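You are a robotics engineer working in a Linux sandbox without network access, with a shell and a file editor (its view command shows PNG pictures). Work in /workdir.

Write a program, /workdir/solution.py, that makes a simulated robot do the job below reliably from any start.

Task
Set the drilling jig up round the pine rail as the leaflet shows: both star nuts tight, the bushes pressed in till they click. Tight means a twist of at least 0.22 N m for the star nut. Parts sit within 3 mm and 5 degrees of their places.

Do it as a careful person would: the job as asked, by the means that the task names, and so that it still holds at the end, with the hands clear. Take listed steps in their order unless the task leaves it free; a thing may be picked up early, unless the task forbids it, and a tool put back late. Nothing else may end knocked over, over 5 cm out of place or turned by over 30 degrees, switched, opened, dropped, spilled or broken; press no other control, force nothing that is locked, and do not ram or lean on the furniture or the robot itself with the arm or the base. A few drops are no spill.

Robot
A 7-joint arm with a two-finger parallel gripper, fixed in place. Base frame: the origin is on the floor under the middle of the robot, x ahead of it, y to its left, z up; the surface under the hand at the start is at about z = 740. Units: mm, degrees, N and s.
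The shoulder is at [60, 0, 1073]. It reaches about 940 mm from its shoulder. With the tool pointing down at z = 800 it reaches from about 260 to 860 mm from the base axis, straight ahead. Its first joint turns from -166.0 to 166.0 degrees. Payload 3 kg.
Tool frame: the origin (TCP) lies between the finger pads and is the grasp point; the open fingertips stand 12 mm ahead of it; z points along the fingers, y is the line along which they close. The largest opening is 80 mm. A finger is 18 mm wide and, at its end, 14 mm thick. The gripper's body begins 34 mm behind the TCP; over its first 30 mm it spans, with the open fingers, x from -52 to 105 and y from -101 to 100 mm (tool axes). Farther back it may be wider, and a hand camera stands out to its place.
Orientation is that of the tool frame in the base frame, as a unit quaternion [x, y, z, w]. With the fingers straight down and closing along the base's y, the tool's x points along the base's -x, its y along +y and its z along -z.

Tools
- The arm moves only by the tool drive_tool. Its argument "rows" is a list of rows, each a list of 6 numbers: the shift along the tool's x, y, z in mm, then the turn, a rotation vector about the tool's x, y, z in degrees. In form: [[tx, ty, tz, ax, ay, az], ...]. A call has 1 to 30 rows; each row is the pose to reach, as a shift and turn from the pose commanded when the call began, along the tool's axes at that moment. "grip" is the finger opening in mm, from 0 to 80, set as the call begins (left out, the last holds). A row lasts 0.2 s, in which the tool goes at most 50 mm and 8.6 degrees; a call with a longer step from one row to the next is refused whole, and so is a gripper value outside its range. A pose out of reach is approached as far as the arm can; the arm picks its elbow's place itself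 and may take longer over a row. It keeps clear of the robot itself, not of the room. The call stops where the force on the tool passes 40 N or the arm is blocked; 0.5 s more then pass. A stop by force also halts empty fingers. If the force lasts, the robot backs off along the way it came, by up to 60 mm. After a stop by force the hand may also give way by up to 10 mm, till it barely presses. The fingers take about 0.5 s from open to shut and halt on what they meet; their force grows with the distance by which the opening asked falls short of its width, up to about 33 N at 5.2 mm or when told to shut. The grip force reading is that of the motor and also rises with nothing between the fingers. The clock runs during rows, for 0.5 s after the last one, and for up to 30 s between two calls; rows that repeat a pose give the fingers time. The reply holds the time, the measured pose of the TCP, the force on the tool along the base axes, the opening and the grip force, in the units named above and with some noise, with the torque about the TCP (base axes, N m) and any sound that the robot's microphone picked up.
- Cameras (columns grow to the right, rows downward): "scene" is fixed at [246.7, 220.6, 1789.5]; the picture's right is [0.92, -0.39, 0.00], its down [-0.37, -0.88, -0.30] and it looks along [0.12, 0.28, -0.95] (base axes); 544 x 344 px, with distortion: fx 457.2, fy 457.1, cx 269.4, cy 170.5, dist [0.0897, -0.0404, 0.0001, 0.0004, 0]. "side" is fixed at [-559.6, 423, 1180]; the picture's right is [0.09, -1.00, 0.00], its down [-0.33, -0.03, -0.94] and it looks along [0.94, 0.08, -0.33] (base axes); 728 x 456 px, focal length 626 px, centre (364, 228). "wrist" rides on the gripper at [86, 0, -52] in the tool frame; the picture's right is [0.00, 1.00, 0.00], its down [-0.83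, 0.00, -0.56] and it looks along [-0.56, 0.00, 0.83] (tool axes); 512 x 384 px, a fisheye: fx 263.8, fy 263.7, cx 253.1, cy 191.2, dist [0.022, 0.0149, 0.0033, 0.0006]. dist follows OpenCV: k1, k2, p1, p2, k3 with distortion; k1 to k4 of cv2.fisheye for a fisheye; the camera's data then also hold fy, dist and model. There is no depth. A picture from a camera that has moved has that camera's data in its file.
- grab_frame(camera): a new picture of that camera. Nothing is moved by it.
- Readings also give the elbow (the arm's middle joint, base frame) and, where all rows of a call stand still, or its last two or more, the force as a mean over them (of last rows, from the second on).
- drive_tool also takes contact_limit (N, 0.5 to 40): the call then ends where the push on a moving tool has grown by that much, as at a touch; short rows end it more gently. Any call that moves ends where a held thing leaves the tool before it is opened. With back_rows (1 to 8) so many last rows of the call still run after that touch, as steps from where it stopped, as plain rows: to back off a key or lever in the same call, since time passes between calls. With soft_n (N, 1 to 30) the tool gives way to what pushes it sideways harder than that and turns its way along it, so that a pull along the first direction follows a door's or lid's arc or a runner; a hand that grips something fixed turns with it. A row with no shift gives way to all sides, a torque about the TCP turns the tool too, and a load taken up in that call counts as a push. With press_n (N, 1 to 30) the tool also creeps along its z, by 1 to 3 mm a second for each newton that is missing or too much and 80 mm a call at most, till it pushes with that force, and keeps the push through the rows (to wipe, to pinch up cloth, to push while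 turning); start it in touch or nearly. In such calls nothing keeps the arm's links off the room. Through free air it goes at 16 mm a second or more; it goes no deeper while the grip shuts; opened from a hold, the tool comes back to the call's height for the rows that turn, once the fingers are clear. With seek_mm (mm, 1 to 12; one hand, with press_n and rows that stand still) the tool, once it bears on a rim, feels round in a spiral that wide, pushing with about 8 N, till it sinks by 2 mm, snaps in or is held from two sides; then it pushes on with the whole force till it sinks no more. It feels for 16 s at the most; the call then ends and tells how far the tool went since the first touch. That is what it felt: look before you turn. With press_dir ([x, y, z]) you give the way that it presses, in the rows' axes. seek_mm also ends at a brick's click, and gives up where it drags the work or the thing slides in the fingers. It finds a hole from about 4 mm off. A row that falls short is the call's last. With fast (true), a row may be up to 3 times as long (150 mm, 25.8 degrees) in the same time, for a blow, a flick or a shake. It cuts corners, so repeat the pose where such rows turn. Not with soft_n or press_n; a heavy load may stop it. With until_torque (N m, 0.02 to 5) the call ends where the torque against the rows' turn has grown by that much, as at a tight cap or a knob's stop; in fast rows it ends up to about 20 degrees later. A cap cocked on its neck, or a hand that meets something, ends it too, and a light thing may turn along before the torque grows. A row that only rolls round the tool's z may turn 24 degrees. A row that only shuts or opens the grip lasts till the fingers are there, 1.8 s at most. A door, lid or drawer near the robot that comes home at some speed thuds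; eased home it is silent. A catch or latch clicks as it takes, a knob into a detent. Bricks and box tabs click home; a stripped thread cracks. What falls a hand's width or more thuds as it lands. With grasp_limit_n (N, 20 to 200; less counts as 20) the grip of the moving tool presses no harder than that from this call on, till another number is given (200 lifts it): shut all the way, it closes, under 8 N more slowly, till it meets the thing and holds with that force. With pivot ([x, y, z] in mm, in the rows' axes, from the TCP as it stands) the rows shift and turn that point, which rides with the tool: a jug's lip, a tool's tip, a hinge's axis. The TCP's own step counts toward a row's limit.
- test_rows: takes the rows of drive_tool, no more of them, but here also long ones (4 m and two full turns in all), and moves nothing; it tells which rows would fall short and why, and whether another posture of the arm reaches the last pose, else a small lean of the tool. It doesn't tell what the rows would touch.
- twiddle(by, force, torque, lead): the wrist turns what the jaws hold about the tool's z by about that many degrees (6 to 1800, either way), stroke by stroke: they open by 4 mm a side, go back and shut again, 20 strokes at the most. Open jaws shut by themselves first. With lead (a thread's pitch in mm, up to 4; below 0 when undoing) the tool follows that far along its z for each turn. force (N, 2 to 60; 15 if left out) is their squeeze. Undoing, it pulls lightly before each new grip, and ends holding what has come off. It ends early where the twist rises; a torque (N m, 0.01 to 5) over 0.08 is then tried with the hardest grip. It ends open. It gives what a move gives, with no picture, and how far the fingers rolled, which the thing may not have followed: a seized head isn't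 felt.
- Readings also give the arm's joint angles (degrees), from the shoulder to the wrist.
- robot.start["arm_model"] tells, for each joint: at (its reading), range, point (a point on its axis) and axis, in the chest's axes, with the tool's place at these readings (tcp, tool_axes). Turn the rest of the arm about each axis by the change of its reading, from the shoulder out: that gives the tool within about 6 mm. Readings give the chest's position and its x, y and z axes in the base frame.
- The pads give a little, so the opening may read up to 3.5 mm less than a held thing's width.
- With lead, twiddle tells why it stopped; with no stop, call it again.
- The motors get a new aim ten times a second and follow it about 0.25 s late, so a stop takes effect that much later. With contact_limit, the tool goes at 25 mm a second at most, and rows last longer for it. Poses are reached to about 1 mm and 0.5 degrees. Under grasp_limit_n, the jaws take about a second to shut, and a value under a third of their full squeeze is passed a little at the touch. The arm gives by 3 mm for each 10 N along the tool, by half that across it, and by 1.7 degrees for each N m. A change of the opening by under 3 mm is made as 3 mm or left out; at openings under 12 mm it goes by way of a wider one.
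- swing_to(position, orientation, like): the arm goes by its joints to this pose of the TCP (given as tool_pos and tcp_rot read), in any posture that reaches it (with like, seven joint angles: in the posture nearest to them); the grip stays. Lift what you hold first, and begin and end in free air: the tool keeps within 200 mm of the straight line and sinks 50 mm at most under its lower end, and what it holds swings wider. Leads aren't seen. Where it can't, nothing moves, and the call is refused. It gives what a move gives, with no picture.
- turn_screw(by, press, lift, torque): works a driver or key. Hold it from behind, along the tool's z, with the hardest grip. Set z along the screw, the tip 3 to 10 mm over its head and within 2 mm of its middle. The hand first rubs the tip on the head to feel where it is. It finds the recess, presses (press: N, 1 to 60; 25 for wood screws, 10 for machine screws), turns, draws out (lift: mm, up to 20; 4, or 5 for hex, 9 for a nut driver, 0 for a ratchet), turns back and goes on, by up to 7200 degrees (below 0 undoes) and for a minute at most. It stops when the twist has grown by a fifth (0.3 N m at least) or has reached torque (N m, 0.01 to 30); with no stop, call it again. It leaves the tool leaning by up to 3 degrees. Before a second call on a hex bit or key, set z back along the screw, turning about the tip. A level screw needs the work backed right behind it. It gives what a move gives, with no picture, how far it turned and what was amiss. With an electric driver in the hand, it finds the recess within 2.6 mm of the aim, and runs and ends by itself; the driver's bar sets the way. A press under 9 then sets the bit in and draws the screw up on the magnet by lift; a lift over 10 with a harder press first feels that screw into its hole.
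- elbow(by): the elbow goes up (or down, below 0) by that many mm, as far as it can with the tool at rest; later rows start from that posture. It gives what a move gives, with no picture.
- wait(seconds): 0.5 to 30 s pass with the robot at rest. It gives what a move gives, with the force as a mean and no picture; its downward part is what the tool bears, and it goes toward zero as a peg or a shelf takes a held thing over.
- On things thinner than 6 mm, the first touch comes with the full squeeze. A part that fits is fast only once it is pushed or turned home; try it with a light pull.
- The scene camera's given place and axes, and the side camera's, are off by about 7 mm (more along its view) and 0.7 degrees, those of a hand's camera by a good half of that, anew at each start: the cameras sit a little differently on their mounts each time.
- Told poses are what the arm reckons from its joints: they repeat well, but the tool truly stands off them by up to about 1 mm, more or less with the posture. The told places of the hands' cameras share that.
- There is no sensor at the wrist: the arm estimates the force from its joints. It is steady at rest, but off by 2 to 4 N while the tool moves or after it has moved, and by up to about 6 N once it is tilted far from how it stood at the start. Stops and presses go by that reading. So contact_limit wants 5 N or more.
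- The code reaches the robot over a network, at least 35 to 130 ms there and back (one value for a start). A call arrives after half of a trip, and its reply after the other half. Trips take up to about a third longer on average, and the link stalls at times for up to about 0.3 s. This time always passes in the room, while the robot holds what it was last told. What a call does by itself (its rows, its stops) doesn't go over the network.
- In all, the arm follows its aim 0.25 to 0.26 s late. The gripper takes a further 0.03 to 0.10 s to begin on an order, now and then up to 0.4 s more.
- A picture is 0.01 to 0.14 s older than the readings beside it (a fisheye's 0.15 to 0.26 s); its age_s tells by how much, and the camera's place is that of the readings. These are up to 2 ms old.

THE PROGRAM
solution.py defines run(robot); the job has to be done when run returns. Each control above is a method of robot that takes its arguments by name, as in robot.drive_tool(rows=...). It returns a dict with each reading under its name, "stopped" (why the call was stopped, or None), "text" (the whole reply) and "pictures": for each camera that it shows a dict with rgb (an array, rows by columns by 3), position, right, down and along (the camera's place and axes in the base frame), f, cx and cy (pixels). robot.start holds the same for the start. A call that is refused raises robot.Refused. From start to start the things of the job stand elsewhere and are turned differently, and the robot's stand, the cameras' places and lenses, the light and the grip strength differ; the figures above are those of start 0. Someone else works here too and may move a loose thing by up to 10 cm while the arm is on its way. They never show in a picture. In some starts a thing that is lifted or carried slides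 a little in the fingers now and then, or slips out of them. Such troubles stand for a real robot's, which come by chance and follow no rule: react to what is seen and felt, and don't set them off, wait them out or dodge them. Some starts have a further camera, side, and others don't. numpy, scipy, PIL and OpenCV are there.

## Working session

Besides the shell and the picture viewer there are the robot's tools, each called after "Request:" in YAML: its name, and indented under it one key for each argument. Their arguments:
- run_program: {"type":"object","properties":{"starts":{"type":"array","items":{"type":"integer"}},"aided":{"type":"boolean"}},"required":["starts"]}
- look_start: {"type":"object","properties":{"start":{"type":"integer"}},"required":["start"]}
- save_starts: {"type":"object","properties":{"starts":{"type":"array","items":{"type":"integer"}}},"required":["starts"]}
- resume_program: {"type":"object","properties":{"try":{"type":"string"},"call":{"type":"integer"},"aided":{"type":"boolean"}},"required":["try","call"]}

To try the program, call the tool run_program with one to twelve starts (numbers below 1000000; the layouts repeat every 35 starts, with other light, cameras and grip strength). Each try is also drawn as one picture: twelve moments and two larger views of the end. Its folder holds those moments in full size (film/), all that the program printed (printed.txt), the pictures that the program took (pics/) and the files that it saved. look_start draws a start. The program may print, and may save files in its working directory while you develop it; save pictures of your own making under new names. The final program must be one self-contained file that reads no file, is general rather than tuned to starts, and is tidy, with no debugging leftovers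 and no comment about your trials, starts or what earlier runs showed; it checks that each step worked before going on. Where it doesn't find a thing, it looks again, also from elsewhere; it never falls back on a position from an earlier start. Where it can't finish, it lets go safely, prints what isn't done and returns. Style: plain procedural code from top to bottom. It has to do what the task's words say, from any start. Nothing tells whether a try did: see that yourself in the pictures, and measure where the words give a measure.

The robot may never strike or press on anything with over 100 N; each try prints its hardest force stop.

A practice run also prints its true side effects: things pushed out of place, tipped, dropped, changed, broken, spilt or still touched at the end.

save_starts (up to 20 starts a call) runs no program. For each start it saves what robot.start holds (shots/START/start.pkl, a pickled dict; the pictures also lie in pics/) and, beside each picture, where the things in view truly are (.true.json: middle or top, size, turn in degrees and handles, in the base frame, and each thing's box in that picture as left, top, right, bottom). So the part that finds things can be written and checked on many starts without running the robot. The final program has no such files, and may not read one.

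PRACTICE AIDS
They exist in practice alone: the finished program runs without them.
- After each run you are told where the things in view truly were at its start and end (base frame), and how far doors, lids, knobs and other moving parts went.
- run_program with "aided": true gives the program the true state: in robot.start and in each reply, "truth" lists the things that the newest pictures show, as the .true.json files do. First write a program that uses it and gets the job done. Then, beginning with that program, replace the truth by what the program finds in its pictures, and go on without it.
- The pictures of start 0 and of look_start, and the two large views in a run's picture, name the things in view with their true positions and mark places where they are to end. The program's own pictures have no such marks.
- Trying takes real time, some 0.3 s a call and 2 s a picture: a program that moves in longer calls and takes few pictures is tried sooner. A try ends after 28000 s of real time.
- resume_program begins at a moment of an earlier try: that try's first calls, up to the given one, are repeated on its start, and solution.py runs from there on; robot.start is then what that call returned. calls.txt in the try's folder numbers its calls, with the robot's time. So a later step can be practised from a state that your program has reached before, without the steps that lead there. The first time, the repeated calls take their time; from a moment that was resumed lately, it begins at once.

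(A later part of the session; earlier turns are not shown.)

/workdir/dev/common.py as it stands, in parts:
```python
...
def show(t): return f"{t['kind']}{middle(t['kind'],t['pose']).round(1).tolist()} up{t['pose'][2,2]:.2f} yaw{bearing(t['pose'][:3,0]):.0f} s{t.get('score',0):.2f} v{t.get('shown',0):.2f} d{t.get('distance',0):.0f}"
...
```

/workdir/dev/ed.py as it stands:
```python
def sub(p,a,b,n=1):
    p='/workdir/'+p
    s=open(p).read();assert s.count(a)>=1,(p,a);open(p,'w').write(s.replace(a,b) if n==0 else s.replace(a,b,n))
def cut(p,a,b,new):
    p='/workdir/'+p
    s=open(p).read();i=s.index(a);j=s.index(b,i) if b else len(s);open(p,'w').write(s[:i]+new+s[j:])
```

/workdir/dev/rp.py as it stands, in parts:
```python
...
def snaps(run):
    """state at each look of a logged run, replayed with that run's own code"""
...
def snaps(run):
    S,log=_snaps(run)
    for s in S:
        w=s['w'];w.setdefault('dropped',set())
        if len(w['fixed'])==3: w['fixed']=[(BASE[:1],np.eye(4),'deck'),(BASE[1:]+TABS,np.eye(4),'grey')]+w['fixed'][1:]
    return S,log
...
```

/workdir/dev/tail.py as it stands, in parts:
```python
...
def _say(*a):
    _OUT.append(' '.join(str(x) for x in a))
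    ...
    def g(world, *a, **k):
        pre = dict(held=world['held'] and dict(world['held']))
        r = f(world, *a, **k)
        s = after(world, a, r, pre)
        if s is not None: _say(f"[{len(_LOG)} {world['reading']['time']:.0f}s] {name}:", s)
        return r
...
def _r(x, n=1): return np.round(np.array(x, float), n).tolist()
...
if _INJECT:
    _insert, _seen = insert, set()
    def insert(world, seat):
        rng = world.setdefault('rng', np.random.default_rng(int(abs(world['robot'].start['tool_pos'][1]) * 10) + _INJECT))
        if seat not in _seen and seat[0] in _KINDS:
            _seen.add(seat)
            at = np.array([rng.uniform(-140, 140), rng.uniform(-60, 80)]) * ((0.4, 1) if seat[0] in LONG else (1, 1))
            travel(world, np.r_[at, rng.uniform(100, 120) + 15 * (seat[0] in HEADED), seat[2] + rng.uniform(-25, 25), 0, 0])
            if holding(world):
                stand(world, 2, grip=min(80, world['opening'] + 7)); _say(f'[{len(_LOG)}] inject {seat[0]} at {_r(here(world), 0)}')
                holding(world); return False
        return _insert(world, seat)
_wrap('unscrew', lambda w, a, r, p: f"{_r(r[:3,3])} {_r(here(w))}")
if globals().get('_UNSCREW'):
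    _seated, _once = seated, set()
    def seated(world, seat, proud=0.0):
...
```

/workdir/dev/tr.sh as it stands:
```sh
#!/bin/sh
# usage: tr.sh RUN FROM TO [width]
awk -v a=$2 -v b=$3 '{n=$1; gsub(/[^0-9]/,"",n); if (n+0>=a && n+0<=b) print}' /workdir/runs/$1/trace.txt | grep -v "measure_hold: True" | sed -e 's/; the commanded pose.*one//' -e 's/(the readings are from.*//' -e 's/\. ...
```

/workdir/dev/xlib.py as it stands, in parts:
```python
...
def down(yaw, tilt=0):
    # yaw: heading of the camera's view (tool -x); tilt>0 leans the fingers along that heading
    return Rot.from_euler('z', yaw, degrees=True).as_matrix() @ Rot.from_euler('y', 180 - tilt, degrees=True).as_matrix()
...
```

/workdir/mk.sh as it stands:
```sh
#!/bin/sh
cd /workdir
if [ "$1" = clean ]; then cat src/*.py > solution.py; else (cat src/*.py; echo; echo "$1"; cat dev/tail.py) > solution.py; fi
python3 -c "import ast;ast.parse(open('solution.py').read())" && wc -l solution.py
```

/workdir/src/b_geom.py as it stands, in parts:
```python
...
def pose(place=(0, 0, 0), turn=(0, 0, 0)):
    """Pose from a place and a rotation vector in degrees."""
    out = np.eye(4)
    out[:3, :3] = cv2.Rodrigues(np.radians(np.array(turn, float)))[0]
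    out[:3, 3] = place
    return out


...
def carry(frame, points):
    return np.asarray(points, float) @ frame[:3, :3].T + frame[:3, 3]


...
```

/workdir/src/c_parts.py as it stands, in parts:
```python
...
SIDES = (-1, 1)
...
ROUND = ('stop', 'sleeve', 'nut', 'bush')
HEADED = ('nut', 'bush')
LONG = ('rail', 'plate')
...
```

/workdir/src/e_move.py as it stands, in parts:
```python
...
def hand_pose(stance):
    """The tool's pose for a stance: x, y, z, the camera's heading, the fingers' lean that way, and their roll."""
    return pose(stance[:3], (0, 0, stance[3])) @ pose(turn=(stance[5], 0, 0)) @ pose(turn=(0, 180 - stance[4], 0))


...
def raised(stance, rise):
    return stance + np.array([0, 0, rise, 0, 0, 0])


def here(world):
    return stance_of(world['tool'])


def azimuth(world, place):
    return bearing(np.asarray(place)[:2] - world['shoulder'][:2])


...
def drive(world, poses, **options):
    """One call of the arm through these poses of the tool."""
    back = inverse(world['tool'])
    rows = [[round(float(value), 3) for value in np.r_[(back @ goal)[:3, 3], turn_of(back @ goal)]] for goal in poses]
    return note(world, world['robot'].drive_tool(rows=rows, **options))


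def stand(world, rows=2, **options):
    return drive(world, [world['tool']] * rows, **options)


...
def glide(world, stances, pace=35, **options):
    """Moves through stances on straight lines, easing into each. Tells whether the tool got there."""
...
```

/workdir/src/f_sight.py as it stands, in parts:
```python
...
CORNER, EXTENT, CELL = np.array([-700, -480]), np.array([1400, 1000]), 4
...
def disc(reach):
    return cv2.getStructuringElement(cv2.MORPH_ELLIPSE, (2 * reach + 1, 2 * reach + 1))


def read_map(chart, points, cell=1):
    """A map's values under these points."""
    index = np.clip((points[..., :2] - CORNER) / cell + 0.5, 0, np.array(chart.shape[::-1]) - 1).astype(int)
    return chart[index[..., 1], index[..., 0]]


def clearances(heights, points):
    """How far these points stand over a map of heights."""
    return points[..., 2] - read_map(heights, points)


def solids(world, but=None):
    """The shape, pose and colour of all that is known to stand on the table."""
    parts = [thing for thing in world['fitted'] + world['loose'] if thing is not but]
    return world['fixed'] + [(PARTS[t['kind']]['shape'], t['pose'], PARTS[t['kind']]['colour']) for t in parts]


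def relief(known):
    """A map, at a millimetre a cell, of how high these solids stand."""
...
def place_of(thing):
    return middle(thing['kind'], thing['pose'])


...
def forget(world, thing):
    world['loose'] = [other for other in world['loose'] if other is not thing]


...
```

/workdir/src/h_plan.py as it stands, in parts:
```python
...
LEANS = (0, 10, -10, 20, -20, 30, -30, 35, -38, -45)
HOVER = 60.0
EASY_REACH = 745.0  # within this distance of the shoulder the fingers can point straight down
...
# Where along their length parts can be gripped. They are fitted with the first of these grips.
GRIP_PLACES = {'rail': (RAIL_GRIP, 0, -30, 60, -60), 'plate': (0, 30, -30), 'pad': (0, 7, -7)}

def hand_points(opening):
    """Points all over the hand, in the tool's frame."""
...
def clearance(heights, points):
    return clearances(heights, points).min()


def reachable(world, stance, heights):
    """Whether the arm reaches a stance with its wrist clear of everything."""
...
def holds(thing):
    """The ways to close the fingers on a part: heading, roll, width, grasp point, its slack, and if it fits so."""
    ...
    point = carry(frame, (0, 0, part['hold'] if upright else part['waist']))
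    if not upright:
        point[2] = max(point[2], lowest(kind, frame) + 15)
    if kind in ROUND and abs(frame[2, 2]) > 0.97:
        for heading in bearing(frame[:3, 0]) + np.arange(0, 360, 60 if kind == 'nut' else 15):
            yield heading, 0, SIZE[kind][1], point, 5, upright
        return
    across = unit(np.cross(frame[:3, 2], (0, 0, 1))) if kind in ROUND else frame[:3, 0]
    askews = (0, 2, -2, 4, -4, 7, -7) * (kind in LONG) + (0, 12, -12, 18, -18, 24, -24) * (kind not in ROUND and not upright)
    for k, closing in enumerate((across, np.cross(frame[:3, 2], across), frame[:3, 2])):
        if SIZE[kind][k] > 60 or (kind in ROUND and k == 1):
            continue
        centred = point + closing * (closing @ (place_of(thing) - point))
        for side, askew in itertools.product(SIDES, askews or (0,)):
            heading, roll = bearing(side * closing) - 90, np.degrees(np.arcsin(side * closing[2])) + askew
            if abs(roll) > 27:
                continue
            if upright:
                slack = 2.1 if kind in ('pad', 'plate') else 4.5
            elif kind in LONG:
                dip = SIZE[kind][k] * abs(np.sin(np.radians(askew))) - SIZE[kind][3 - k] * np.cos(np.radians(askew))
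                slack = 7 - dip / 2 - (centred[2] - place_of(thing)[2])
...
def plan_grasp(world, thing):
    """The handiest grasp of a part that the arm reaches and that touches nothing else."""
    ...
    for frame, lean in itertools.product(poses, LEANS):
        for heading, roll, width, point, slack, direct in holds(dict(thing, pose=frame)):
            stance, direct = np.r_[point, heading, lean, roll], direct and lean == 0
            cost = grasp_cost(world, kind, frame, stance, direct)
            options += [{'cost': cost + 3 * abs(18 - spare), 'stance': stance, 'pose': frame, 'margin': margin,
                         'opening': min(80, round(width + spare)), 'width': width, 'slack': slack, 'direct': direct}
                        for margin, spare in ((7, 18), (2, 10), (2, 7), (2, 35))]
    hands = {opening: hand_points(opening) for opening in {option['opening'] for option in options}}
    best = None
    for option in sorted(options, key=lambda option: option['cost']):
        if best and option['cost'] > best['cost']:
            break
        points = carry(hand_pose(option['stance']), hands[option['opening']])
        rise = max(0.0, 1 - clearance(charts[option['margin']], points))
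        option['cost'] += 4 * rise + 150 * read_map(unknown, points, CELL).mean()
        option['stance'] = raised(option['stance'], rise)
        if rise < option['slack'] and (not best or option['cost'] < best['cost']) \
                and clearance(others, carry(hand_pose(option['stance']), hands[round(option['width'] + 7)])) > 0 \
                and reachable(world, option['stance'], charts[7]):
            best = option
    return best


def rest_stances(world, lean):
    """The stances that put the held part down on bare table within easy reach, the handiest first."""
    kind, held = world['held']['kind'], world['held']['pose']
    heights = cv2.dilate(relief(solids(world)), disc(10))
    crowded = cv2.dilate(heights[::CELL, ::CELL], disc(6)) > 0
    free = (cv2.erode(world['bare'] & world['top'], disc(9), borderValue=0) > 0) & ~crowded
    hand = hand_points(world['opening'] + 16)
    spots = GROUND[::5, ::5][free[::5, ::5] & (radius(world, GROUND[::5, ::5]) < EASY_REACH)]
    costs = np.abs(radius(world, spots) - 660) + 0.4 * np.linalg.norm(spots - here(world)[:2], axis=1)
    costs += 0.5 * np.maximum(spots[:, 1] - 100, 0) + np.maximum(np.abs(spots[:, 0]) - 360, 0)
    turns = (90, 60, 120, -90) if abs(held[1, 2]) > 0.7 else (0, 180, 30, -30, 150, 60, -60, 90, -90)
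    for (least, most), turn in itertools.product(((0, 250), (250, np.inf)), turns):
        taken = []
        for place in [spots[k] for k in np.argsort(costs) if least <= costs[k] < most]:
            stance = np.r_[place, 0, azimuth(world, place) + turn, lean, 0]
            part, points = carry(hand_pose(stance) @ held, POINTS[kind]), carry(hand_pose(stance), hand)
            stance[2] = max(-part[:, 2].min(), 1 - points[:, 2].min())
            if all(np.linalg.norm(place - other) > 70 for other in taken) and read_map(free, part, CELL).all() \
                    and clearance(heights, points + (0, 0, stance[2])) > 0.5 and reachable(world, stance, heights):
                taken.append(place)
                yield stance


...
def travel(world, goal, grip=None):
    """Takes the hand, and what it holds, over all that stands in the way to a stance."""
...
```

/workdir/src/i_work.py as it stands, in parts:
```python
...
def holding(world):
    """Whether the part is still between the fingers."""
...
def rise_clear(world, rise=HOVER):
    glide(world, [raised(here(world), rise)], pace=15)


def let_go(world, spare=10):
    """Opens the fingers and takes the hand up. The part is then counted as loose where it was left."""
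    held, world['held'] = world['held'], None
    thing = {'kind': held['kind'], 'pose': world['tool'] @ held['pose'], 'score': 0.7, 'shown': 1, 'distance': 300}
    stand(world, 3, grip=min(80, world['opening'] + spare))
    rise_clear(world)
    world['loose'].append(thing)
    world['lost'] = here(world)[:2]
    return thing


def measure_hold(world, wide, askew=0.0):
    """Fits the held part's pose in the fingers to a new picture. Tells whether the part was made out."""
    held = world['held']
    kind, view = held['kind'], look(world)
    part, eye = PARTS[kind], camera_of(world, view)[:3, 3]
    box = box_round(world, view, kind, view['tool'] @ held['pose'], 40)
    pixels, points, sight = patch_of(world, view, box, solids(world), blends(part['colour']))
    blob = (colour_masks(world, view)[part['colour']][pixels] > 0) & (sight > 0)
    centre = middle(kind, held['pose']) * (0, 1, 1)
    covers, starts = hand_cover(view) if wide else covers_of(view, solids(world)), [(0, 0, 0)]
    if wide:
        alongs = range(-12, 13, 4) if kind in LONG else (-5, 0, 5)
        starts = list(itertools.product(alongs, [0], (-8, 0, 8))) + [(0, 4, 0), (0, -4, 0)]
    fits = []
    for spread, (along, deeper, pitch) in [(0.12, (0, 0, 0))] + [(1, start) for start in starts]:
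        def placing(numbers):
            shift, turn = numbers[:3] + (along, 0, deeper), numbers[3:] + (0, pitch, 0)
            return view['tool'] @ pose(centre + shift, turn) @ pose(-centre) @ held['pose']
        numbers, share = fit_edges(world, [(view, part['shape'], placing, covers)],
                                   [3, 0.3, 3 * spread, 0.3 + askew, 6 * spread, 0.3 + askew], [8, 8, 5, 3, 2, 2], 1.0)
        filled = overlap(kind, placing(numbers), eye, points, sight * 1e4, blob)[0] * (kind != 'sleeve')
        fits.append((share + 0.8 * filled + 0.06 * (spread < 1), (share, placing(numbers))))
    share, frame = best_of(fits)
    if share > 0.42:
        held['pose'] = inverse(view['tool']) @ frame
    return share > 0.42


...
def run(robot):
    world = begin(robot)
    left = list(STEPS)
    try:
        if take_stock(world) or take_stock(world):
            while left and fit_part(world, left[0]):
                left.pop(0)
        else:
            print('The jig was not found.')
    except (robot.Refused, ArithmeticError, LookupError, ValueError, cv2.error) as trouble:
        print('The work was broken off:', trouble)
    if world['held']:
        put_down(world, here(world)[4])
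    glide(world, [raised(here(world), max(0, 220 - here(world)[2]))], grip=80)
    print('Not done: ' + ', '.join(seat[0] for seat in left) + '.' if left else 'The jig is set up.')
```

```bash
cd /workdir && cat > dev/q34.py <<'E'
exec(open('/workdir/dev/rp.py').read())
for r,i,k in (('033_start59',238,'plate'),('033_start99',224,'rail')):
    S,log=snaps('/workdir/runs/'+r)
    s=[s for s in S if s['i']==i][0];w=s['w']
    T=[t for t in w['loose'] if t['kind']==k];th=T[0];print(show(th),th['pose'][:3,:3].round(2).tolist())
    heights = relief(solids(w));others = relief(solids(w, th));ch=np.maximum(heights,cv2.dilate(others,disc(2)));rows=[]
    for heading, roll, width, point, slack, direct in holds(th):
        for lean in (0,10,-10):
          for spare in (7,10,18,35):
            st=np.r_[point,heading,lean,roll];P=hand_points(min(80,round(width+spare)));pts=carry(hand_pose(st),P);c=clearances(ch,pts)
            rows.append((1-c.min()-slack,round(heading),round(roll),width.round(),lean,spare,point.round(),round(slack,1),P[c.argmin()].round(),pts[c.argmin()].round()))
    for x in sorted(rows,key=lambda x:x[0])[:8]: print(np.round(x[0],1),*x[1:])
E
python3 dev/q34.py
```

```text
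plate[84.7, -82.8, 16.2] up0.82 yaw-172 s1.00 v1.00 d221 [[-0.99, 0.11, 0.09], [-0.14, -0.81, -0.57], [0.01, -0.58, 0.82]]
2.6 8 17 40.0 0 10 [ 55. -87.  16.] 5.6 [ -2. -40.  12.] [  62. -121.   -7.]
2.6 -172 -17 40.0 0 10 [ 55. -87.  16.] 5.6 [-2. 40. 12.] [  58. -121.   -7.]
2.8 8 17 40.0 0 10 [ 85. -83.  16.] 5.6 [ -2. -40.  12.] [  91. -116.   -7.]
2.8 -172 -17 40.0 0 10 [ 85. -83.  16.] 5.6 [-2. 40. 12.] [  88. -117.   -7.]
3.0 8 17 40.0 0 10 [114. -79.  16.] 5.6 [ -2. -40.  12.] [ 121. -112.   -8.]
3.0 -172 -17 40.0 0 10 [114. -79.  16.] 5.6 [-2. 40. 12.] [ 117. -112.   -8.]
3.5 8 11 40.0 0 35 [ 55. -87.  16.] 3.5 [  2. -52.  12.] [  60. -136.   -6.]
3.5 -172 -11 40.0 0 35 [ 55. -87.  16.] 3.5 [ 2. 52. 12.] [  64. -135.   -6.]
rail[-33.7, -35.5, 39.0] up0.68 yaw64 s0.99 v0.92 d218 [[0.43, -0.61, -0.66], [0.9, 0.31, 0.3], [0.02, -0.73, 0.68]]
-1.0 -117 23 45.0 10 18 [-60. -90.  38.] 7.0 [ 10. -46.   8.] [-91. -65.  11.]
-1.0 63 -23 45.0 -10 18 [-60. -90.  38.] 7.0 [-10.  46.   8.] [-91. -65.  11.]
0.3 -117 23 45.0 -10 18 [-60. -90.  38.] 7.0 [  6. -46.  12.] [-90. -66.  10.]
0.3 63 -23 45.0 10 18 [-60. -90.  38.] 7.0 [-6. 46. 12.] [-90. -66.  10.]
1.4 -117 23 45.0 0 18 [-60. -90.  38.] 7.0 [ 10. -46.  12.] [-89. -64.   9.]
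1.4 63 -23 45.0 0 18 [-60. -90.  38.] 7.0 [-10.  46.  12.] [-89. -64.   9.]
2.2 -117 23 45.0 -10 18 [-47. -63.  38.] 7.0 [-10. -46.  12.] [-83. -52.   8.]
2.2 63 -23 45.0 10 18 [-47. -63.  38.] 7.0 [10. 46. 12.] [-83. -53.   8.]
```

```bash
cd /workdir && python3 - <<'E'
exec(open('dev/ed.py').read())
cut('src/h_plan.py','''    askews = (0, 2, -2, 4''','''    for k, closing''','''    askews = (0,) if kind in ROUND or (upright and kind == 'pad') else ASKEWS[:7] if upright else ASKEWS
''')
sub('src/h_plan.py','itertools.product(SIDES, askews or (0,))','itertools.product(SIDES, askews)')
sub('src/h_plan.py','''HOVER = 60.0''','''ASKEWS = (0, 2, -2, 4, -4, 7, -7, 12, -12, 18, -18, 24, -24, 31, -31, 38, -38)  # rolls of the hand against a part
HOVER = 60.0''')
sub('src/h_plan.py',"'plate': (0, 30, -30)","'plate': (0, 30, -30, 60, -60)")
E
cat > dev/q34.py <<'E'
exec(open('/workdir/dev/rp.py').read())
for r,i,k in (('033_start59',238,'plate'),('033_start99',224,'rail')):
    S,log=snaps('/workdir/runs/'+r)
    s=[s for s in S if s['i']==i][0];w=s['w']
    T=[t for t in w['loose'] if t['kind']==k];th=T[0];print(show(th),th['pose'][:3,:3].round(2).tolist())
    t=time.time();g=plan_grasp(w,T[0]);print(g and {k:np.round(v,1).tolist() for k,v in g.items() if k!='pose'},time.time()-t)
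    heights = relief(solids(w));others = relief(solids(w, th));ch=np.maximum(heights,cv2.dilate(others,disc(2)));rows=[]
    for heading, roll, width, point, slack, direct in holds(th):
        for lean in (0,10,-10):
          for spare in (7,10,18,35):
            st=np.r_[point,heading,lean,roll];P=hand_points(min(80,round(width+spare)));pts=carry(hand_pose(st),P);c=clearances(ch,pts)
            rows.append((1-c.min()-slack,round(heading),round(roll),width.round(),lean,spare,point.round(),round(slack,1),P[c.argmin()].round(),pts[c.argmin()].round(),raised(st,max(0,1-c.min()))))
    for x in sorted(rows,key=lambda x:x[0])[:8]: print(np.round(x[0],1),*x[1:-1],clearance(others,carry(hand_pose(x[-1]),hand_points(x[3]+7))).round(1),reachable(w,x[-1],ch))
E
python3 dev/q34.py
```

```text
plate[84.7, -82.8, 16.2] up0.82 yaw-172 s1.00 v1.00 d221 [[-0.99, 0.11, 0.09], [-0.14, -0.81, -0.57], [0.01, -0.58, 0.82]]
None 0.6379659175872803
2.6 8 17 40.0 0 10 [ 55. -87.  16.] 5.6 [ -2. -40.  12.] [  62. -121.   -7.] 1.4 True
2.6 -172 -17 40.0 0 10 [ 55. -87.  16.] 5.6 [-2. 40. 12.] [  58. -121.   -7.] 1.4 True
2.8 8 17 40.0 0 10 [ 85. -83.  16.] 5.6 [ -2. -40.  12.] [  91. -116.   -7.] 1.4 True
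2.8 -172 -17 40.0 0 10 [ 85. -83.  16.] 5.6 [-2. 40. 12.] [  88. -117.   -7.] 1.4 True
3.0 8 17 40.0 0 10 [114. -79.  16.] 5.6 [ -2. -40.  12.] [ 121. -112.   -8.] 1.4 True
3.0 -172 -17 40.0 0 10 [114. -79.  16.] 5.6 [-2. 40. 12.] [ 117. -112.   -8.] 1.4 True
3.1 8 17 40.0 0 10 [144. -74.  16.] 5.6 [ -2. -40.  12.] [ 151. -108.   -8.] 1.4 False
3.1 -172 -17 40.0 0 10 [144. -74.  16.] 5.6 [-2. 40. 12.] [ 147. -108.   -8.] 1.4 False
rail[-33.7, -35.5, 39.0] up0.68 yaw64 s0.99 v0.92 d218 [[0.43, -0.61, -0.66], [0.9, 0.31, 0.3], [0.02, -0.73, 0.68]]Traceback (most recent call last):
    return bound(*args, **kwds)
numpy._core._exceptions._UFuncOutputCastingError: Cannot cast ufunc 'multiply' output from dtype('float64') to dtype('bool') with casting rule 'same_kind'

During handling of the above exception, another exception occurred:

Traceback (most recent call last):
  File "/workdir/dev/q34.py", line 6, in <module>
    t=time.time();g=plan_grasp(w,T[0]);print(g and {k:np.round(v,1).tolist() for k,v in g.items() if k!='pose'},time.time()-t)
                                                      ~~~~~~~~^^^^^
numpy._core._exceptions._UFuncOutputCastingError: Cannot cast ufunc 'multiply' output from dtype('float64') to dtype('bool') with casting rule 'same_kind'
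```

```bash
cd /workdir && python3 - <<'E'
exec(open('dev/ed.py').read())
cut('src/h_plan.py','''        option['cost'] += 4 * rise + 150''','''                and clearance(others''','''        short = max(0.0, rise - option['slack'])
        option['cost'] += 4 * rise + 40 * short + 150 * read_map(unknown, points, CELL).mean()
        option['stance'] = raised(option['stance'], rise)
        if short <= 4 * leaning and (not best or option['cost'] < best['cost']) \\
''')
sub('src/h_plan.py','''    best = None
    for option in sorted(options''','''    best, leaning = None, kind not in ROUND and np.abs(thing['pose'][2, :3]).max() < 0.97
    for option in sorted(options''')
# a rail that stands on its edge is laid over
sub('src/h_plan.py','''    turns = (90, 60, 120, -90) if abs(held[1, 2]) > 0.7 else (0, 180, 30, -30, 150, 60, -60, 90, -90)
''','''    roll = TOPPLE * on_edge(world['held'])
    turns = (90, 60, 120, -90) if abs(held[1, 2]) > 0.7 else (0, 180, 30, -30, 150, 60, -60, 90, -90)
''')
sub('src/h_plan.py',"stance = np.r_[place, 0, azimuth(world, place) + turn, lean, 0]","stance = np.r_[place, 0, azimuth(world, place) + turn, lean, roll]")
sub('src/h_plan.py','''def rest_stances(''','''def on_edge(held):
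    """Whether a long part is held by its faces, so that it has to be laid over when it is put down."""
    return held['kind'] in LONG and abs(held['pose'][1, 2]) > 0.7


def rest_stances(''')
sub('src/h_plan.py','''HOVER = 60.0''','''TOPPLE = 33.0  # put down with this roll, a long part that stands on its edge lies over
HOVER = 60.0''')
E
sed -i "s/np.round(v,1).tolist()/np.round(np.array(v,float),1).tolist()/" dev/q34.py; python3 dev/q34.py | grep -v "^[-0-9]"; grep -n "def put_down" -A16 src/i_work.py
```

```text
plate[84.7, -82.8, 16.2] up0.82 yaw-172 s1.00 v1.00 d221 [[-0.99, 0.11, 0.09], [-0.14, -0.81, -0.57], [0.01, -0.58, 0.82]]
{'cost': 436.8, 'stance': [84.7, -82.8, 24.6, 8.1, 0.0, 17.2], 'margin': 2.0, 'opening': 50.0, 'width': 39.8, 'slack': 5.6, 'direct': 0.0} 0.3568110466003418
rail[-33.7, -35.5, 39.0] up0.68 yaw64 s0.99 v0.92 d218 [[0.43, -0.61, -0.66], [0.9, 0.31, 0.3], [0.02, -0.73, 0.68]]
{'cost': 398.5, 'stance': [-59.6, -89.6, 45.7, 63.4, 30.0, -22.8], 'margin': 7.0, 'opening': 63.0, 'width': 44.8, 'slack': 7.0, 'direct': 0.0} 0.2382197380065918
128:def put_down(world, lean):
129-    """Puts the held part on bare table, turning it toward upright."""
130-    kind = world['held']['kind']
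131-    stance = plan_rest(world, rest_lean(kind, world['held']['pose'], lean)[0])
132-    if stance is None:
133-        stance = plan_rest(world, lean)
134-    if stance is None:
135-        stance = raised(here(world), -lowest(kind, world['tool'] @ world['held']['pose']))
136-    travel(world, raised(stance, 35))
137-    if holding(world):
138-        glide(world, [raised(stance, -0.5)], pace=4, contact_limit=6)
139-    if holding(world):
140-        let_go(world, 16)
141-
142-
143-def seat_stance(world, seat, aside=(0, 0)):
144-    """The stance that brings the held part on to its seat."""
```

```bash
cd /workdir && python3 - <<'E'
exec(open('dev/ed.py').read())
cut('src/i_work.py','''def let_go(''','''def measure_hold(''','''def let_go(world, spare=10, back=0):
    """Opens the fingers, draws them back and takes the hand up. The part then counts as loose where it was left."""
    held, world['held'] = world['held'], None
    thing = {'kind': held['kind'], 'pose': world['tool'] @ held['pose'], 'score': 0.7, 'shown': 1, 'distance': 300}
    opened = [world['tool']] * 3 + [world['tool'] @ pose((0, 0, -step)) for step in range(10, back + 1, 10)]
    drive(world, opened, grip=min(80, world['opening'] + spare))
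    rise_clear(world)
    world['loose'].append(thing)
    world['lost'] = place_of(thing)[:2]
    return thing


''')
sub('src/i_work.py','''    if holding(world):
        let_go(world, 16)
''','''    if holding(world) and on_edge(world['held']):
        forget(world, let_go(world, 16, 50))
    elif world['held']:
        let_go(world, 16)
''')
sub('src/i_work.py','(robot.Refused, ArithmeticError, LookupError, ValueError, cv2.error)','(robot.Refused, ArithmeticError, LookupError, TypeError, ValueError, cv2.error)')
cut('dev/tail.py','''            travel(world, np.r_[at,''','''        return _insert''','''            travel(world, np.r_[at, rng.uniform(100, 120) + 15 * (seat[0] in HEADED), seat[2] + rng.uniform(-25, 25), 0, 0])
            if globals().get('_ROLL') and seat[0] in LONG and holding(world):
                glide(world, [np.r_[-330, -130, 130, 180, 0, 0], np.r_[-330, -130, 100, 180, 0, _ROLL]])
            if holding(world):
                stand(world, 2, grip=min(80, world['opening'] + 7)); _say(f'[{len(_LOG)}] inject {seat[0]} at {_r(here(world), 0)}')
                holding(world)
            return False
''')
sub('dev/tail.py',"if seat not in _seen and seat[0] in _KINDS:\n            _seen.add(seat)","if _seen.count(seat) < globals().get('_TIMES', 1) and seat[0] in _KINDS:\n            _seen.append(seat)")
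sub('dev/tail.py',"_insert, _seen = insert, set()","_insert, _seen = insert, []")
E
awk 'length>120' src/*.py; ./mk.sh "_INJECT=3;_TIMES=3;_GROUPS=[('rail','plate')]"
```

```text
1834 solution.py
```

Request:
run_program:
  starts: [40,41,42,44,45,46]

```text
start 40: the program ran to its end; ended at 2566 s after 1680 calls; force stops 63, the hardest at 44 N; side effects: none; picture: runs/034_start40/film.png
truly, at the start (base frame, mm): rest pad middle [508.0, 542.0, 746.0], turned 163.0 degrees; rest pad middle [322.0, 360.0, 746.0], turned 80.0 degrees; round locating stop middle [681.0, 119.0, 753.0], turned -174.0 degrees; round locating stop middle [909.0, 179.0, 753.0], turned 94.0 degrees; round locating stop middle [312.0, 245.0, 753.0], turned -151.0 degrees; pine rail blank middle [364.0, 629.0, 750.0], turned -158.0 degrees; spacer sleeve middle [244.0, 391.0, 756.0], turned 95.0 degrees; spacer sleeve middle [434.0, 443.0, 756.0], turned -113.0 degrees; drill plate middle [672.0, 396.0, 759.0], turned -45.0 degrees; drill bush middle [832.0, 191.0, 751.0], turned -126.0 degrees; drill bush middle [799.0, 39.0, 751.0], turned 98.0 degrees; star nut middle [478.0, 184.0, 754.0], turned -138.0 degrees; star nut middle [659.0, 33.0, 754.0], turned 178.0 degrees; thumb nut middle [185.0, 673.0, 747.0], turned -45.0 degrees; lock ring middle [254.0, 732.0, 748.0], turned -45.0 degrees; baffle disc middle [129.0, 730.0, 745.0], turned -45.0 degrees
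truly, at the end (base frame, mm): rest pad middle [541.0, 353.0, 762.0], turned 135.0 degrees; rest pad middle [628.0, 265.0, 762.0], turned -45.0 degrees; round locating stop middle [568.0, 380.0, 769.0], turned -173.0 degrees; round locating stop middle [558.0, 282.0, 769.0], turned 106.0 degrees; round locating stop middle [656.0, 292.0, 769.0], turned 178.0 degrees; pine rail blank middle [584.0, 309.0, 778.0], turned -45.0 degrees; spacer sleeve middle [665.0, 229.0, 772.0], turned 36.0 degrees; spacer sleeve middle [505.0, 389.0, 772.0], turned -145.0 degrees; drill plate middle [585.0, 309.0, 793.0], turned 135.0 degrees; drill bush middle [536.0, 359.0, 800.0], turned -33.0 degrees; drill bush middle [799.0, 39.0, 751.0], turned 98.0 degrees; star nut middle [505.0, 389.0, 812.0], turned -176.0 degrees; star nut middle [665.0, 229.0, 812.0], turned 128.0 degrees; jig leaflet middle [832.0, 478.0, 873.0], turned -56.0 degrees
The rail has slipped out of the fingers.
The rail has slipped out of the fingers.
The rail has slipped out of the fingers.
The plate has slipped out of the fingers.
The plate has slipped out of the fingers.
The plate has slipped out of the fingers.
Not done: bush, bush.

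start 41: the program ran to its end; ended at 1162 s after 491 calls; force stops 1, the hardest at 40 N; side effects: none; picture: runs/034_start41/film.png
truly, at the start (base frame, mm): rest pad middle [412.0, 19.0, 746.0], turned 103.0 degrees; rest pad middle [431.0, -66.0, 746.0], turned 42.0 degrees; round locating stop middle [557.0, -393.0, 753.0], turned 170.0 degrees; round locating stop middle [446.0, -321.0, 753.0], turned -151.0 degrees; round locating stop middle [565.0, 197.0, 753.0], turned 172.0 degrees; pine rail blank middle [382.0, 178.0, 750.0], turned -102.0 degrees; spacer sleeve middle [704.0, 223.0, 756.0], turned 34.0 degrees; spacer sleeve middle [591.0, 389.0, 756.0], turned -65.0 degrees; drill plate middle [705.0, -45.0, 759.0], turned -90.0 degrees; drill bush middle [686.0, -394.0, 751.0], turned 11.0 degrees; drill bush middle [534.0, -249.0, 751.0], turned -162.0 degrees; star nut middle [485.0, -378.0, 754.0], turned 167.0 degrees; star nut middle [720.0, -315.0, 754.0], turned 78.0 degrees
truly, at the end (base frame, mm): rest pad middle [582.0, 17.0, 762.0], turned 89.0 degrees; rest pad middle [582.0, -107.0, 762.0], turned 90.0 degrees; round locating stop middle [544.0, -45.0, 769.0], turned -131.0 degrees; round locating stop middle [621.0, 17.0, 769.0], turned -149.0 degrees; round locating stop middle [621.0, -107.0, 769.0], turned 118.0 degrees; pine rail blank middle [581.0, -46.0, 778.0], turned 88.0 degrees; spacer sleeve middle [582.0, 68.0, 772.0], turned 35.0 degrees; spacer sleeve middle [582.0, -158.0, 772.0], turned -125.0 degrees; drill plate middle [582.0, -45.0, 793.0], turned 90.0 degrees; drill bush middle [582.0, -115.0, 801.0], turned -94.0 degrees; drill bush middle [582.0, 25.0, 801.0], turned -87.0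 degrees; star nut middle [582.0, -158.0, 812.0], turned 138.0 degrees; star nut middle [582.0, 68.0, 812.0], turned 17.0 degrees; jig leaflet middle [887.0, -95.0, 873.0], turned -81.0 degrees
The rail has slipped out of the fingers.
solution.py:1149: RuntimeWarning: invalid value encountered in arcsin
  heading, roll = bearing(side * closing) - 90, np.degrees(np.arcsin(side * closing[2])) + askew
The rail has slipped out of the fingers.
The rail has slipped out of the fingers.
The plate has slipped out of the fingers.
The plate has slipped out of the fingers.
The plate has slipped out of the fingers.
The jig is set up.

start 42: the program ran to its end; ended at 1150 s after 450 calls; force stops 1, the hardest at 40 N; side effects: none; picture: runs/034_start42/film.png
truly, at the start (base frame, mm): rest pad middle [272.0, 364.0, 746.0], turned 6.0 degrees; rest pad middle [296.0, 747.0, 746.0], turned -85.0 degrees; round locating stop middle [307.0, 409.0, 753.0], turned 44.0 degrees; round locating stop middle [632.0, 522.0, 753.0], turned 111.0 degrees; round locating stop middle [165.0, 547.0, 753.0], turned 51.0 degrees; pine rail blank middle [62.0, 731.0, 750.0], turned 42.0 degrees; spacer sleeve middle [224.0, 772.0, 756.0], turned 107.0 degrees; spacer sleeve middle [84.0, 549.0, 756.0], turned 158.0 degrees; drill plate middle [460.0, 608.0, 759.0], turned -45.0 degrees; drill bush middle [499.0, 331.0, 751.0], turned 136.0 degrees; drill bush middle [587.0, 450.0, 751.0], turned -104.0 degrees; star nut middle [619.0, 270.0, 754.0], turned 27.0 degrees; star nut middle [531.0, 424.0, 754.0], turned -115.0 degrees
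truly, at the end (base frame, mm): rest pad middle [328.0, 565.0, 762.0], turned -45.0 degrees; rest pad middle [416.0, 477.0, 762.0], turned 135.0 degrees; round locating stop middle [356.0, 592.0, 769.0], turned 47.0 degrees; round locating stop middle [345.0, 494.0, 769.0], turned 118.0 degrees; round locating stop middle [444.0, 505.0, 769.0], turned -10.0 degrees; pine rail blank middle [372.0, 521.0, 778.0], turned -44.0 degrees; spacer sleeve middle [453.0, 441.0, 772.0], turned 34.0 degrees; spacer sleeve middle [292.0, 601.0, 772.0], turned 83.0 degrees; drill plate middle [372.0, 521.0, 793.0], turned -45.0 degrees; drill bush middle [323.0, 571.0, 801.0], turned -147.0 degrees; drill bush middle [422.0, 472.0, 801.0], turned 147.0 degrees; star nut middle [452.0, 441.0, 812.0], turned -54.0 degrees; star nut middle [293.0, 601.0, 812.0], turned 121.0 degrees; jig leaflet middle [639.0, 750.0, 873.0], turned -41.0 degrees
The rail has slipped out of the fingers.
The rail has slipped out of the fingers.
The rail has slipped out of the fingers.
The plate has slipped out of the fingers.
The plate has slipped out of the fingers.
The plate has slipped out of the fingers.
The plate has slipped out of the fingers.
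The jig is set up.

start 44: the program ran to its end; ended at 2811 s after 1756 calls; force stops 64, the hardest at 46 N; side effects: none; picture: runs/034_start44/film.png
truly, at the start (base frame, mm): rest pad middle [440.0, 713.0, 746.0], turned -36.0 degrees; rest pad middle [571.0, 613.0, 746.0], turned 35.0 degrees; round locating stop middle [590.0, 9.0, 753.0], turned -76.0 degrees; round locating stop middle [477.0, 147.0, 753.0], turned -87.0 degrees; round locating stop middle [350.0, 267.0, 753.0], turned 51.0 degrees; pine rail blank middle [159.0, 522.0, 750.0], turned 105.0 degrees; spacer sleeve middle [426.0, 611.0, 756.0], turned -148.0 degrees; spacer sleeve middle [315.0, 696.0, 756.0], turned 26.0 degrees; drill plate middle [566.0, 502.0, 759.0], turned -45.0 degrees; drill bush middle [634.0, 552.0, 751.0], turned -32.0 degrees; drill bush middle [719.0, 361.0, 751.0], turned 37.0 degrees; star nut middle [407.0, 234.0, 754.0], turned -149.0 degrees; star nut middle [683.0, 122.0, 754.0], turned 89.0 degrees
truly, at the end (base frame, mm): rest pad middle [523.0, 371.0, 762.0], turned 136.0 degrees; rest pad middle [435.0, 459.0, 762.0], turned -46.0 degrees; round locating stop middle [452.0, 388.0, 769.0], turned -75.0 degrees; round locating stop middle [550.0, 398.0, 769.0], turned -79.0 degrees; round locating stop middle [462.0, 486.0, 769.0], turned 56.0 degrees; pine rail blank middle [479.0, 417.0, 778.0], turned 135.0 degrees; spacer sleeve middle [399.0, 495.0, 772.0], turned -148.0 degrees; spacer sleeve middle [559.0, 335.0, 772.0], turned 33.0 degrees; drill plate middle [479.0, 415.0, 793.0], turned -45.0 degrees; drill bush middle [634.0, 552.0, 751.0], turned -32.0 degrees; drill bush middle [430.0, 465.0, 800.0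], turned 80.0 degrees; star nut middle [399.0, 495.0, 812.0], turned -173.0 degrees; star nut middle [559.0, 335.0, 812.0], turned 66.0 degrees; jig leaflet middle [664.0, 736.0, 873.0], turned -47.0 degrees
The pad has slipped out of the fingers.
The sleeve has slipped out of the fingers.
The rail has slipped out of the fingers.
solution.py:1149: RuntimeWarning: invalid value encountered in arcsin
  heading, roll = bearing(side * closing) - 90, np.degrees(np.arcsin(side * closing[2])) + askew
The rail has slipped out of the fingers.
The rail has slipped out of the fingers.
The plate has slipped out of the fingers.
The plate has slipped out of the fingers.
The plate has slipped out of the fingers.
Not done: bush, bush.

start 45: the program ran to its end; ended at 475 s after 230 calls; force stops 0; side effects: none; picture: runs/034_start45/film.png
truly, at the start (base frame, mm): rest pad middle [443.0, 330.0, 746.0], turned 58.0 degrees; rest pad middle [357.0, 534.0, 746.0], turned 112.0 degrees; round locating stop middle [631.0, 23.0, 753.0], turned 109.0 degrees; round locating stop middle [457.0, 181.0, 753.0], turned 116.0 degrees; round locating stop middle [502.0, 623.0, 753.0], turned -22.0 degrees; pine rail blank middle [203.0, 545.0, 750.0], turned -49.0 degrees; spacer sleeve middle [436.0, 743.0, 756.0], turned 127.0 degrees; spacer sleeve middle [434.0, 612.0, 756.0], turned 75.0 degrees; drill plate middle [636.0, 502.0, 759.0], turned -45.0 degrees; drill bush middle [442.0, 243.0, 751.0], turned 122.0 degrees; drill bush middle [751.0, 386.0, 751.0], turned 86.0 degrees; star nut middle [531.0, 246.0, 754.0], turned -22.0 degrees; star nut middle [659.0, 232.0, 754.0], turned 35.0 degrees
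truly, at the end (base frame, mm): rest pad middle [506.0, 459.0, 762.0], turned -45.0 degrees; rest pad middle [594.0, 371.0, 762.0], turned 135.0 degrees; round locating stop middle [522.0, 388.0, 769.0], turned 108.0 degrees; round locating stop middle [532.0, 486.0, 769.0], turned 115.0 degrees; round locating stop middle [620.0, 398.0, 769.0], turned -22.0 degrees; pine rail blank middle [203.0, 545.0, 750.0], turned -49.0 degrees; spacer sleeve middle [-226.0, 844.0, 752.0], turned 165.0 degrees; spacer sleeve middle [469.0, 495.0, 772.0], turned 75.0 degrees; drill plate middle [636.0, 502.0, 759.0], turned -45.0 degrees; drill bush middle [442.0, 243.0, 751.0], turned 122.0 degrees; drill bush middle [751.0, 386.0, 751.0], turned 86.0 degrees; star nut middle [531.0, 246.0, 754.0], turned -22.0 degrees; star nut middle [659.0, 232.0, 754.0], turned 35.0 degrees; jig leaflet middle [815.0, 625.0, 873.0], turned -48.0 degrees
The sleeve has slipped out of the fingers.
Not done: sleeve, rail, plate, nut, nut, bush, bush.

start 46: the program ran to its end; ended at 483 s after 261 calls; force stops 0; side effects: none; picture: runs/034_start46/film.png
truly, at the start (base frame, mm): rest pad middle [772.0, 264.0, 746.0], turned -29.0 degrees; rest pad middle [604.0, 343.0, 746.0], turned 79.0 degrees; round locating stop middle [425.0, -229.0, 753.0], turned -8.0 degrees; round locating stop middle [528.0, -259.0, 753.0], turned 47.0 degrees; round locating stop middle [763.0, 176.0, 753.0], turned -22.0 degrees; pine rail blank middle [409.0, 190.0, 750.0], turned 70.0 degrees; spacer sleeve middle [664.0, 311.0, 756.0], turned -138.0 degrees; spacer sleeve middle [590.0, 233.0, 756.0], turned -97.0 degrees; drill plate middle [705.0, 5.0, 759.0], turned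 -90.0 degrees; drill bush middle [477.0, -28.0, 751.0], turned 58.0 degrees; drill bush middle [759.0, -129.0, 751.0], turned 69.0 degrees; star nut middle [510.0, -181.0, 754.0], turned -29.0 degrees; star nut middle [675.0, -204.0, 754.0], turned -123.0 degrees
truly, at the end (base frame, mm): rest pad middle [582.0, 67.0, 762.0], turned -90.0 degrees; rest pad middle [582.0, -57.0, 762.0], turned 90.0 degrees; round locating stop middle [544.0, 5.0, 769.0], turned -10.0 degrees; round locating stop middle [620.0, 67.0, 769.0], turned 48.0 degrees; round locating stop middle [620.0, -57.0, 769.0], turned -73.0 degrees; pine rail blank middle [582.0, 5.0, 778.0], turned -90.0 degrees; spacer sleeve middle [582.0, -108.0, 772.0], turned -138.0 degrees; spacer sleeve middle [582.0, 118.0, 772.0], turned -159.0 degrees; drill plate middle [667.0, 8.0, 754.0], turned -90.0 degrees; drill bush middle [474.0, -30.0, 751.0], turned 52.0 degrees; drill bush middle [759.0, -129.0, 751.0], turned 69.0 degrees; star nut middle [510.0, -181.0, 754.0], turned -29.0 degrees; star nut middle [675.0, -204.0, 754.0], turned -123.0 degrees; lock ring middle [647.0, 538.0, 748.0], turned -90.0 degrees; thumb nut middle [557.0, 545.0, 747.0], turned -90.0 degrees; filter bowl middle [647.0, 625.0, 791.0], turned -90.0 degrees
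The pad has slipped out of the fingers.
The rail has slipped out of the fingers.
The rail has slipped out of the fingers.
The rail has slipped out of the fingers.
The plate has slipped out of the fingers.
Not done: plate, nut, nut, bush, bush.
```

```bash
cd /workdir && grep -n "bush" runs/034_start40/trace.txt | head -3 | cut -c1-100; n=$(grep "pick_up: bush" runs/034_start40/trace.txt | head -1 | sed 's/\[\([0-9]*\).*/\1/'); dev/tr.sh 034_start40 $n $((n+130)) 150; echo;  n=$(grep "pick_up: bush" runs/034_start44/trace.txt | head -1 | sed 's/\[\([0-9]*\).*/\1/'); dev/tr.sh 034_start44 $n $((n+100)) 150; echo; dev/tr.sh 034_start45 110 300 150 | head -20; echo; dev/tr.sh 034_start46 215 300 150
```

```text
3:[27 40s] take_stock: True sleeve[-297.4, -182.7, 16.0] up1.00 yaw0 s0.95; stop[321.9, 138.2, 13.5]
98:[405 1040s] pick_up: bush[259.0, 92.1, 11.5] up1.00 yaw0 s1.01 -> [259.5, 92.8, 23.0, 90.0, 0.0, 
102:[414 1056s] seated: bush True [0.3, 0.1, 0.7] tilt 0.7
[405] pick_up: bush[259,92,11] up1.00 yaw0 s1.01 -> [259,92,23,90,0,0] direct=True m7 cost 0
[410]    row 2: it sank and bears again,or is held from two sides; the commanded pose i 
[410] insert: True off [0,-0,-1,0,0,-0]
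[414] seated: bush True [0,0,0] tilt 0.7
[429]    row 2: the force on the tool passed its limit at 40 N 
[444]    row 2: the force on the tool passed its limit at 40 N 
[459]    row 2: the force on the tool passed its limit at 40 N 
[460] press_home: False
[462] seated: bush True [0,0,0] tilt 0.8
[469] pick_up: bush[-69,0,61] up1.00 yaw180 s0.90 -> [-68,1,72,179,0,0] direct=True m7 cost 3
[474]    row 2: it sank and bears again,or is held from two sides; the commanded pose i 
[474] insert: True off [0,0,-0,-0,0,0]
[478] seated: bush True [0,0,0] tilt 0.7
[493]    row 2: the force on the tool passed its limit at 42 N 
[510]    row 2: the force on the tool passed its limit at 42 N 
[525]    row 2: the force on the tool passed its limit at 40 N 
[526] press_home: False
[528] seated: bush True [-0,0,0] tilt 0.8
[535] pick_up: bush[-70,0,61] up1.00 yaw180 s0.90 -> [-69,1,72,179,0,0] direct=True m7 cost 3

[453] pick_up: bush[207,131,11] up1.00 yaw0 s0.98 -> [207,131,23,135,0,0] direct=True m7 cost 2
[458] insert: True off [0,1,-0,0,0,0]
[462] seated: bush True [0,0,0] tilt 0.4
[477]    row 2: the force on the tool passed its limit at 42 N 
[478]    row 1: the force on the tool passed its limit at 40 N 
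[492]    row 2: the force on the tool passed its limit at 40 N 
[508]    row 2: the force on the tool passed its limit at 40 N 
[509] press_home: False
[511] seated: bush True [-0,0,0] tilt 0.4
[518] pick_up: bush[-70,0,60] up1.00 yaw-180 s0.90 -> [-69,0,72,-179,0,0] direct=True m7 cost 3
[523]    row 2: it sank and bears again,or is held from two sides; the commanded pose i 
[523] insert: True off [0,0,-1,0,0,0]
[527] seated: bush True [-0,0,0] tilt 0.5
[542]    row 2: the force on the tool passed its limit at 42 N 

[110] pick_up: sleeve[-220,57,16] up1.00 yaw-0 s0.95 -> [-220,57,27,90,0,0] direct=True m7 cost 3
[114] insert: True off [-0,1,0,360,0,0]
[118] seated: sleeve True [-0,-0,1] tilt 0.6
[125] pick_up: sleeve[-311,151,16] up1.00 yaw0 s0.98 -> [-311,152,27,90,20,0] direct=False m7 cost 118
[129] put_down: [-279,-20,85,-249,20,0]
[136] pick_up: sleeve[-280,-18,16] up1.00 yaw110 s0.70 -> [-280,-19,27,120,0,0] direct=True m7 cost 2
[137]    row 9: the held thing left the tool 
[137] travel: SHORT of [112,-1,107,90,-1,-0] at [-105,-11,120,-253,-0,0]
[139] insert: False LOST
[166] search: 
[166] make_room: False
[166] slide_free: False [1,26,126,-109,-0,0]
[187] search: 
[187] make_room: False
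[187] slide_free: False [1,26,126,-109,0,0]
[208] search: 
[208] make_room: False
[208] slide_free: False [1,26,126,-110,-0,0]
[229] search: 
[229] make_room: False

[220] pick_up: rail[-6,-90,21] up0.97 yaw-159 s0.98 -> [-35,-102,25,21,0,13] direct=True m7 cost 15
[225] hook_in: [-0,0,8,0,0,0] F[-0,0,-1] None
[226] insert: True off [-0,1,0,0,0,0]
[230] seated: rail True [-0,0,0] tilt 0.3
[238] pick_up: plate[-0,123,19] up1.00 yaw-180 s1.03 -> [-0,123,27,-179,0,0] direct=True m7 cost 3
[240] inject plate at [-3,54,107,-177,-0,0]
[248] search: plate[-2,85,14] up0.90 yaw-180 s0.98
[248] make_room: False
[248] slide_free: False [-14,55,163,10,-14,-0]
[252] search: plate[-1,85,10] up0.95 yaw-180 s0.95
[252] make_room: False
[252] slide_free: False [-293,90,253,89,-22,-0]
[256] search: plate[-1,85,11] up0.96 yaw-180 s0.99
[256] make_room: False
[256] slide_free: False [-294,89,255,89,-21,-0]
[260] search: plate[-1,85,10] up0.94 yaw-180 s0.91
[260] make_room: False
[260] slide_free: False [-293,89,255,89,-22,0]
```

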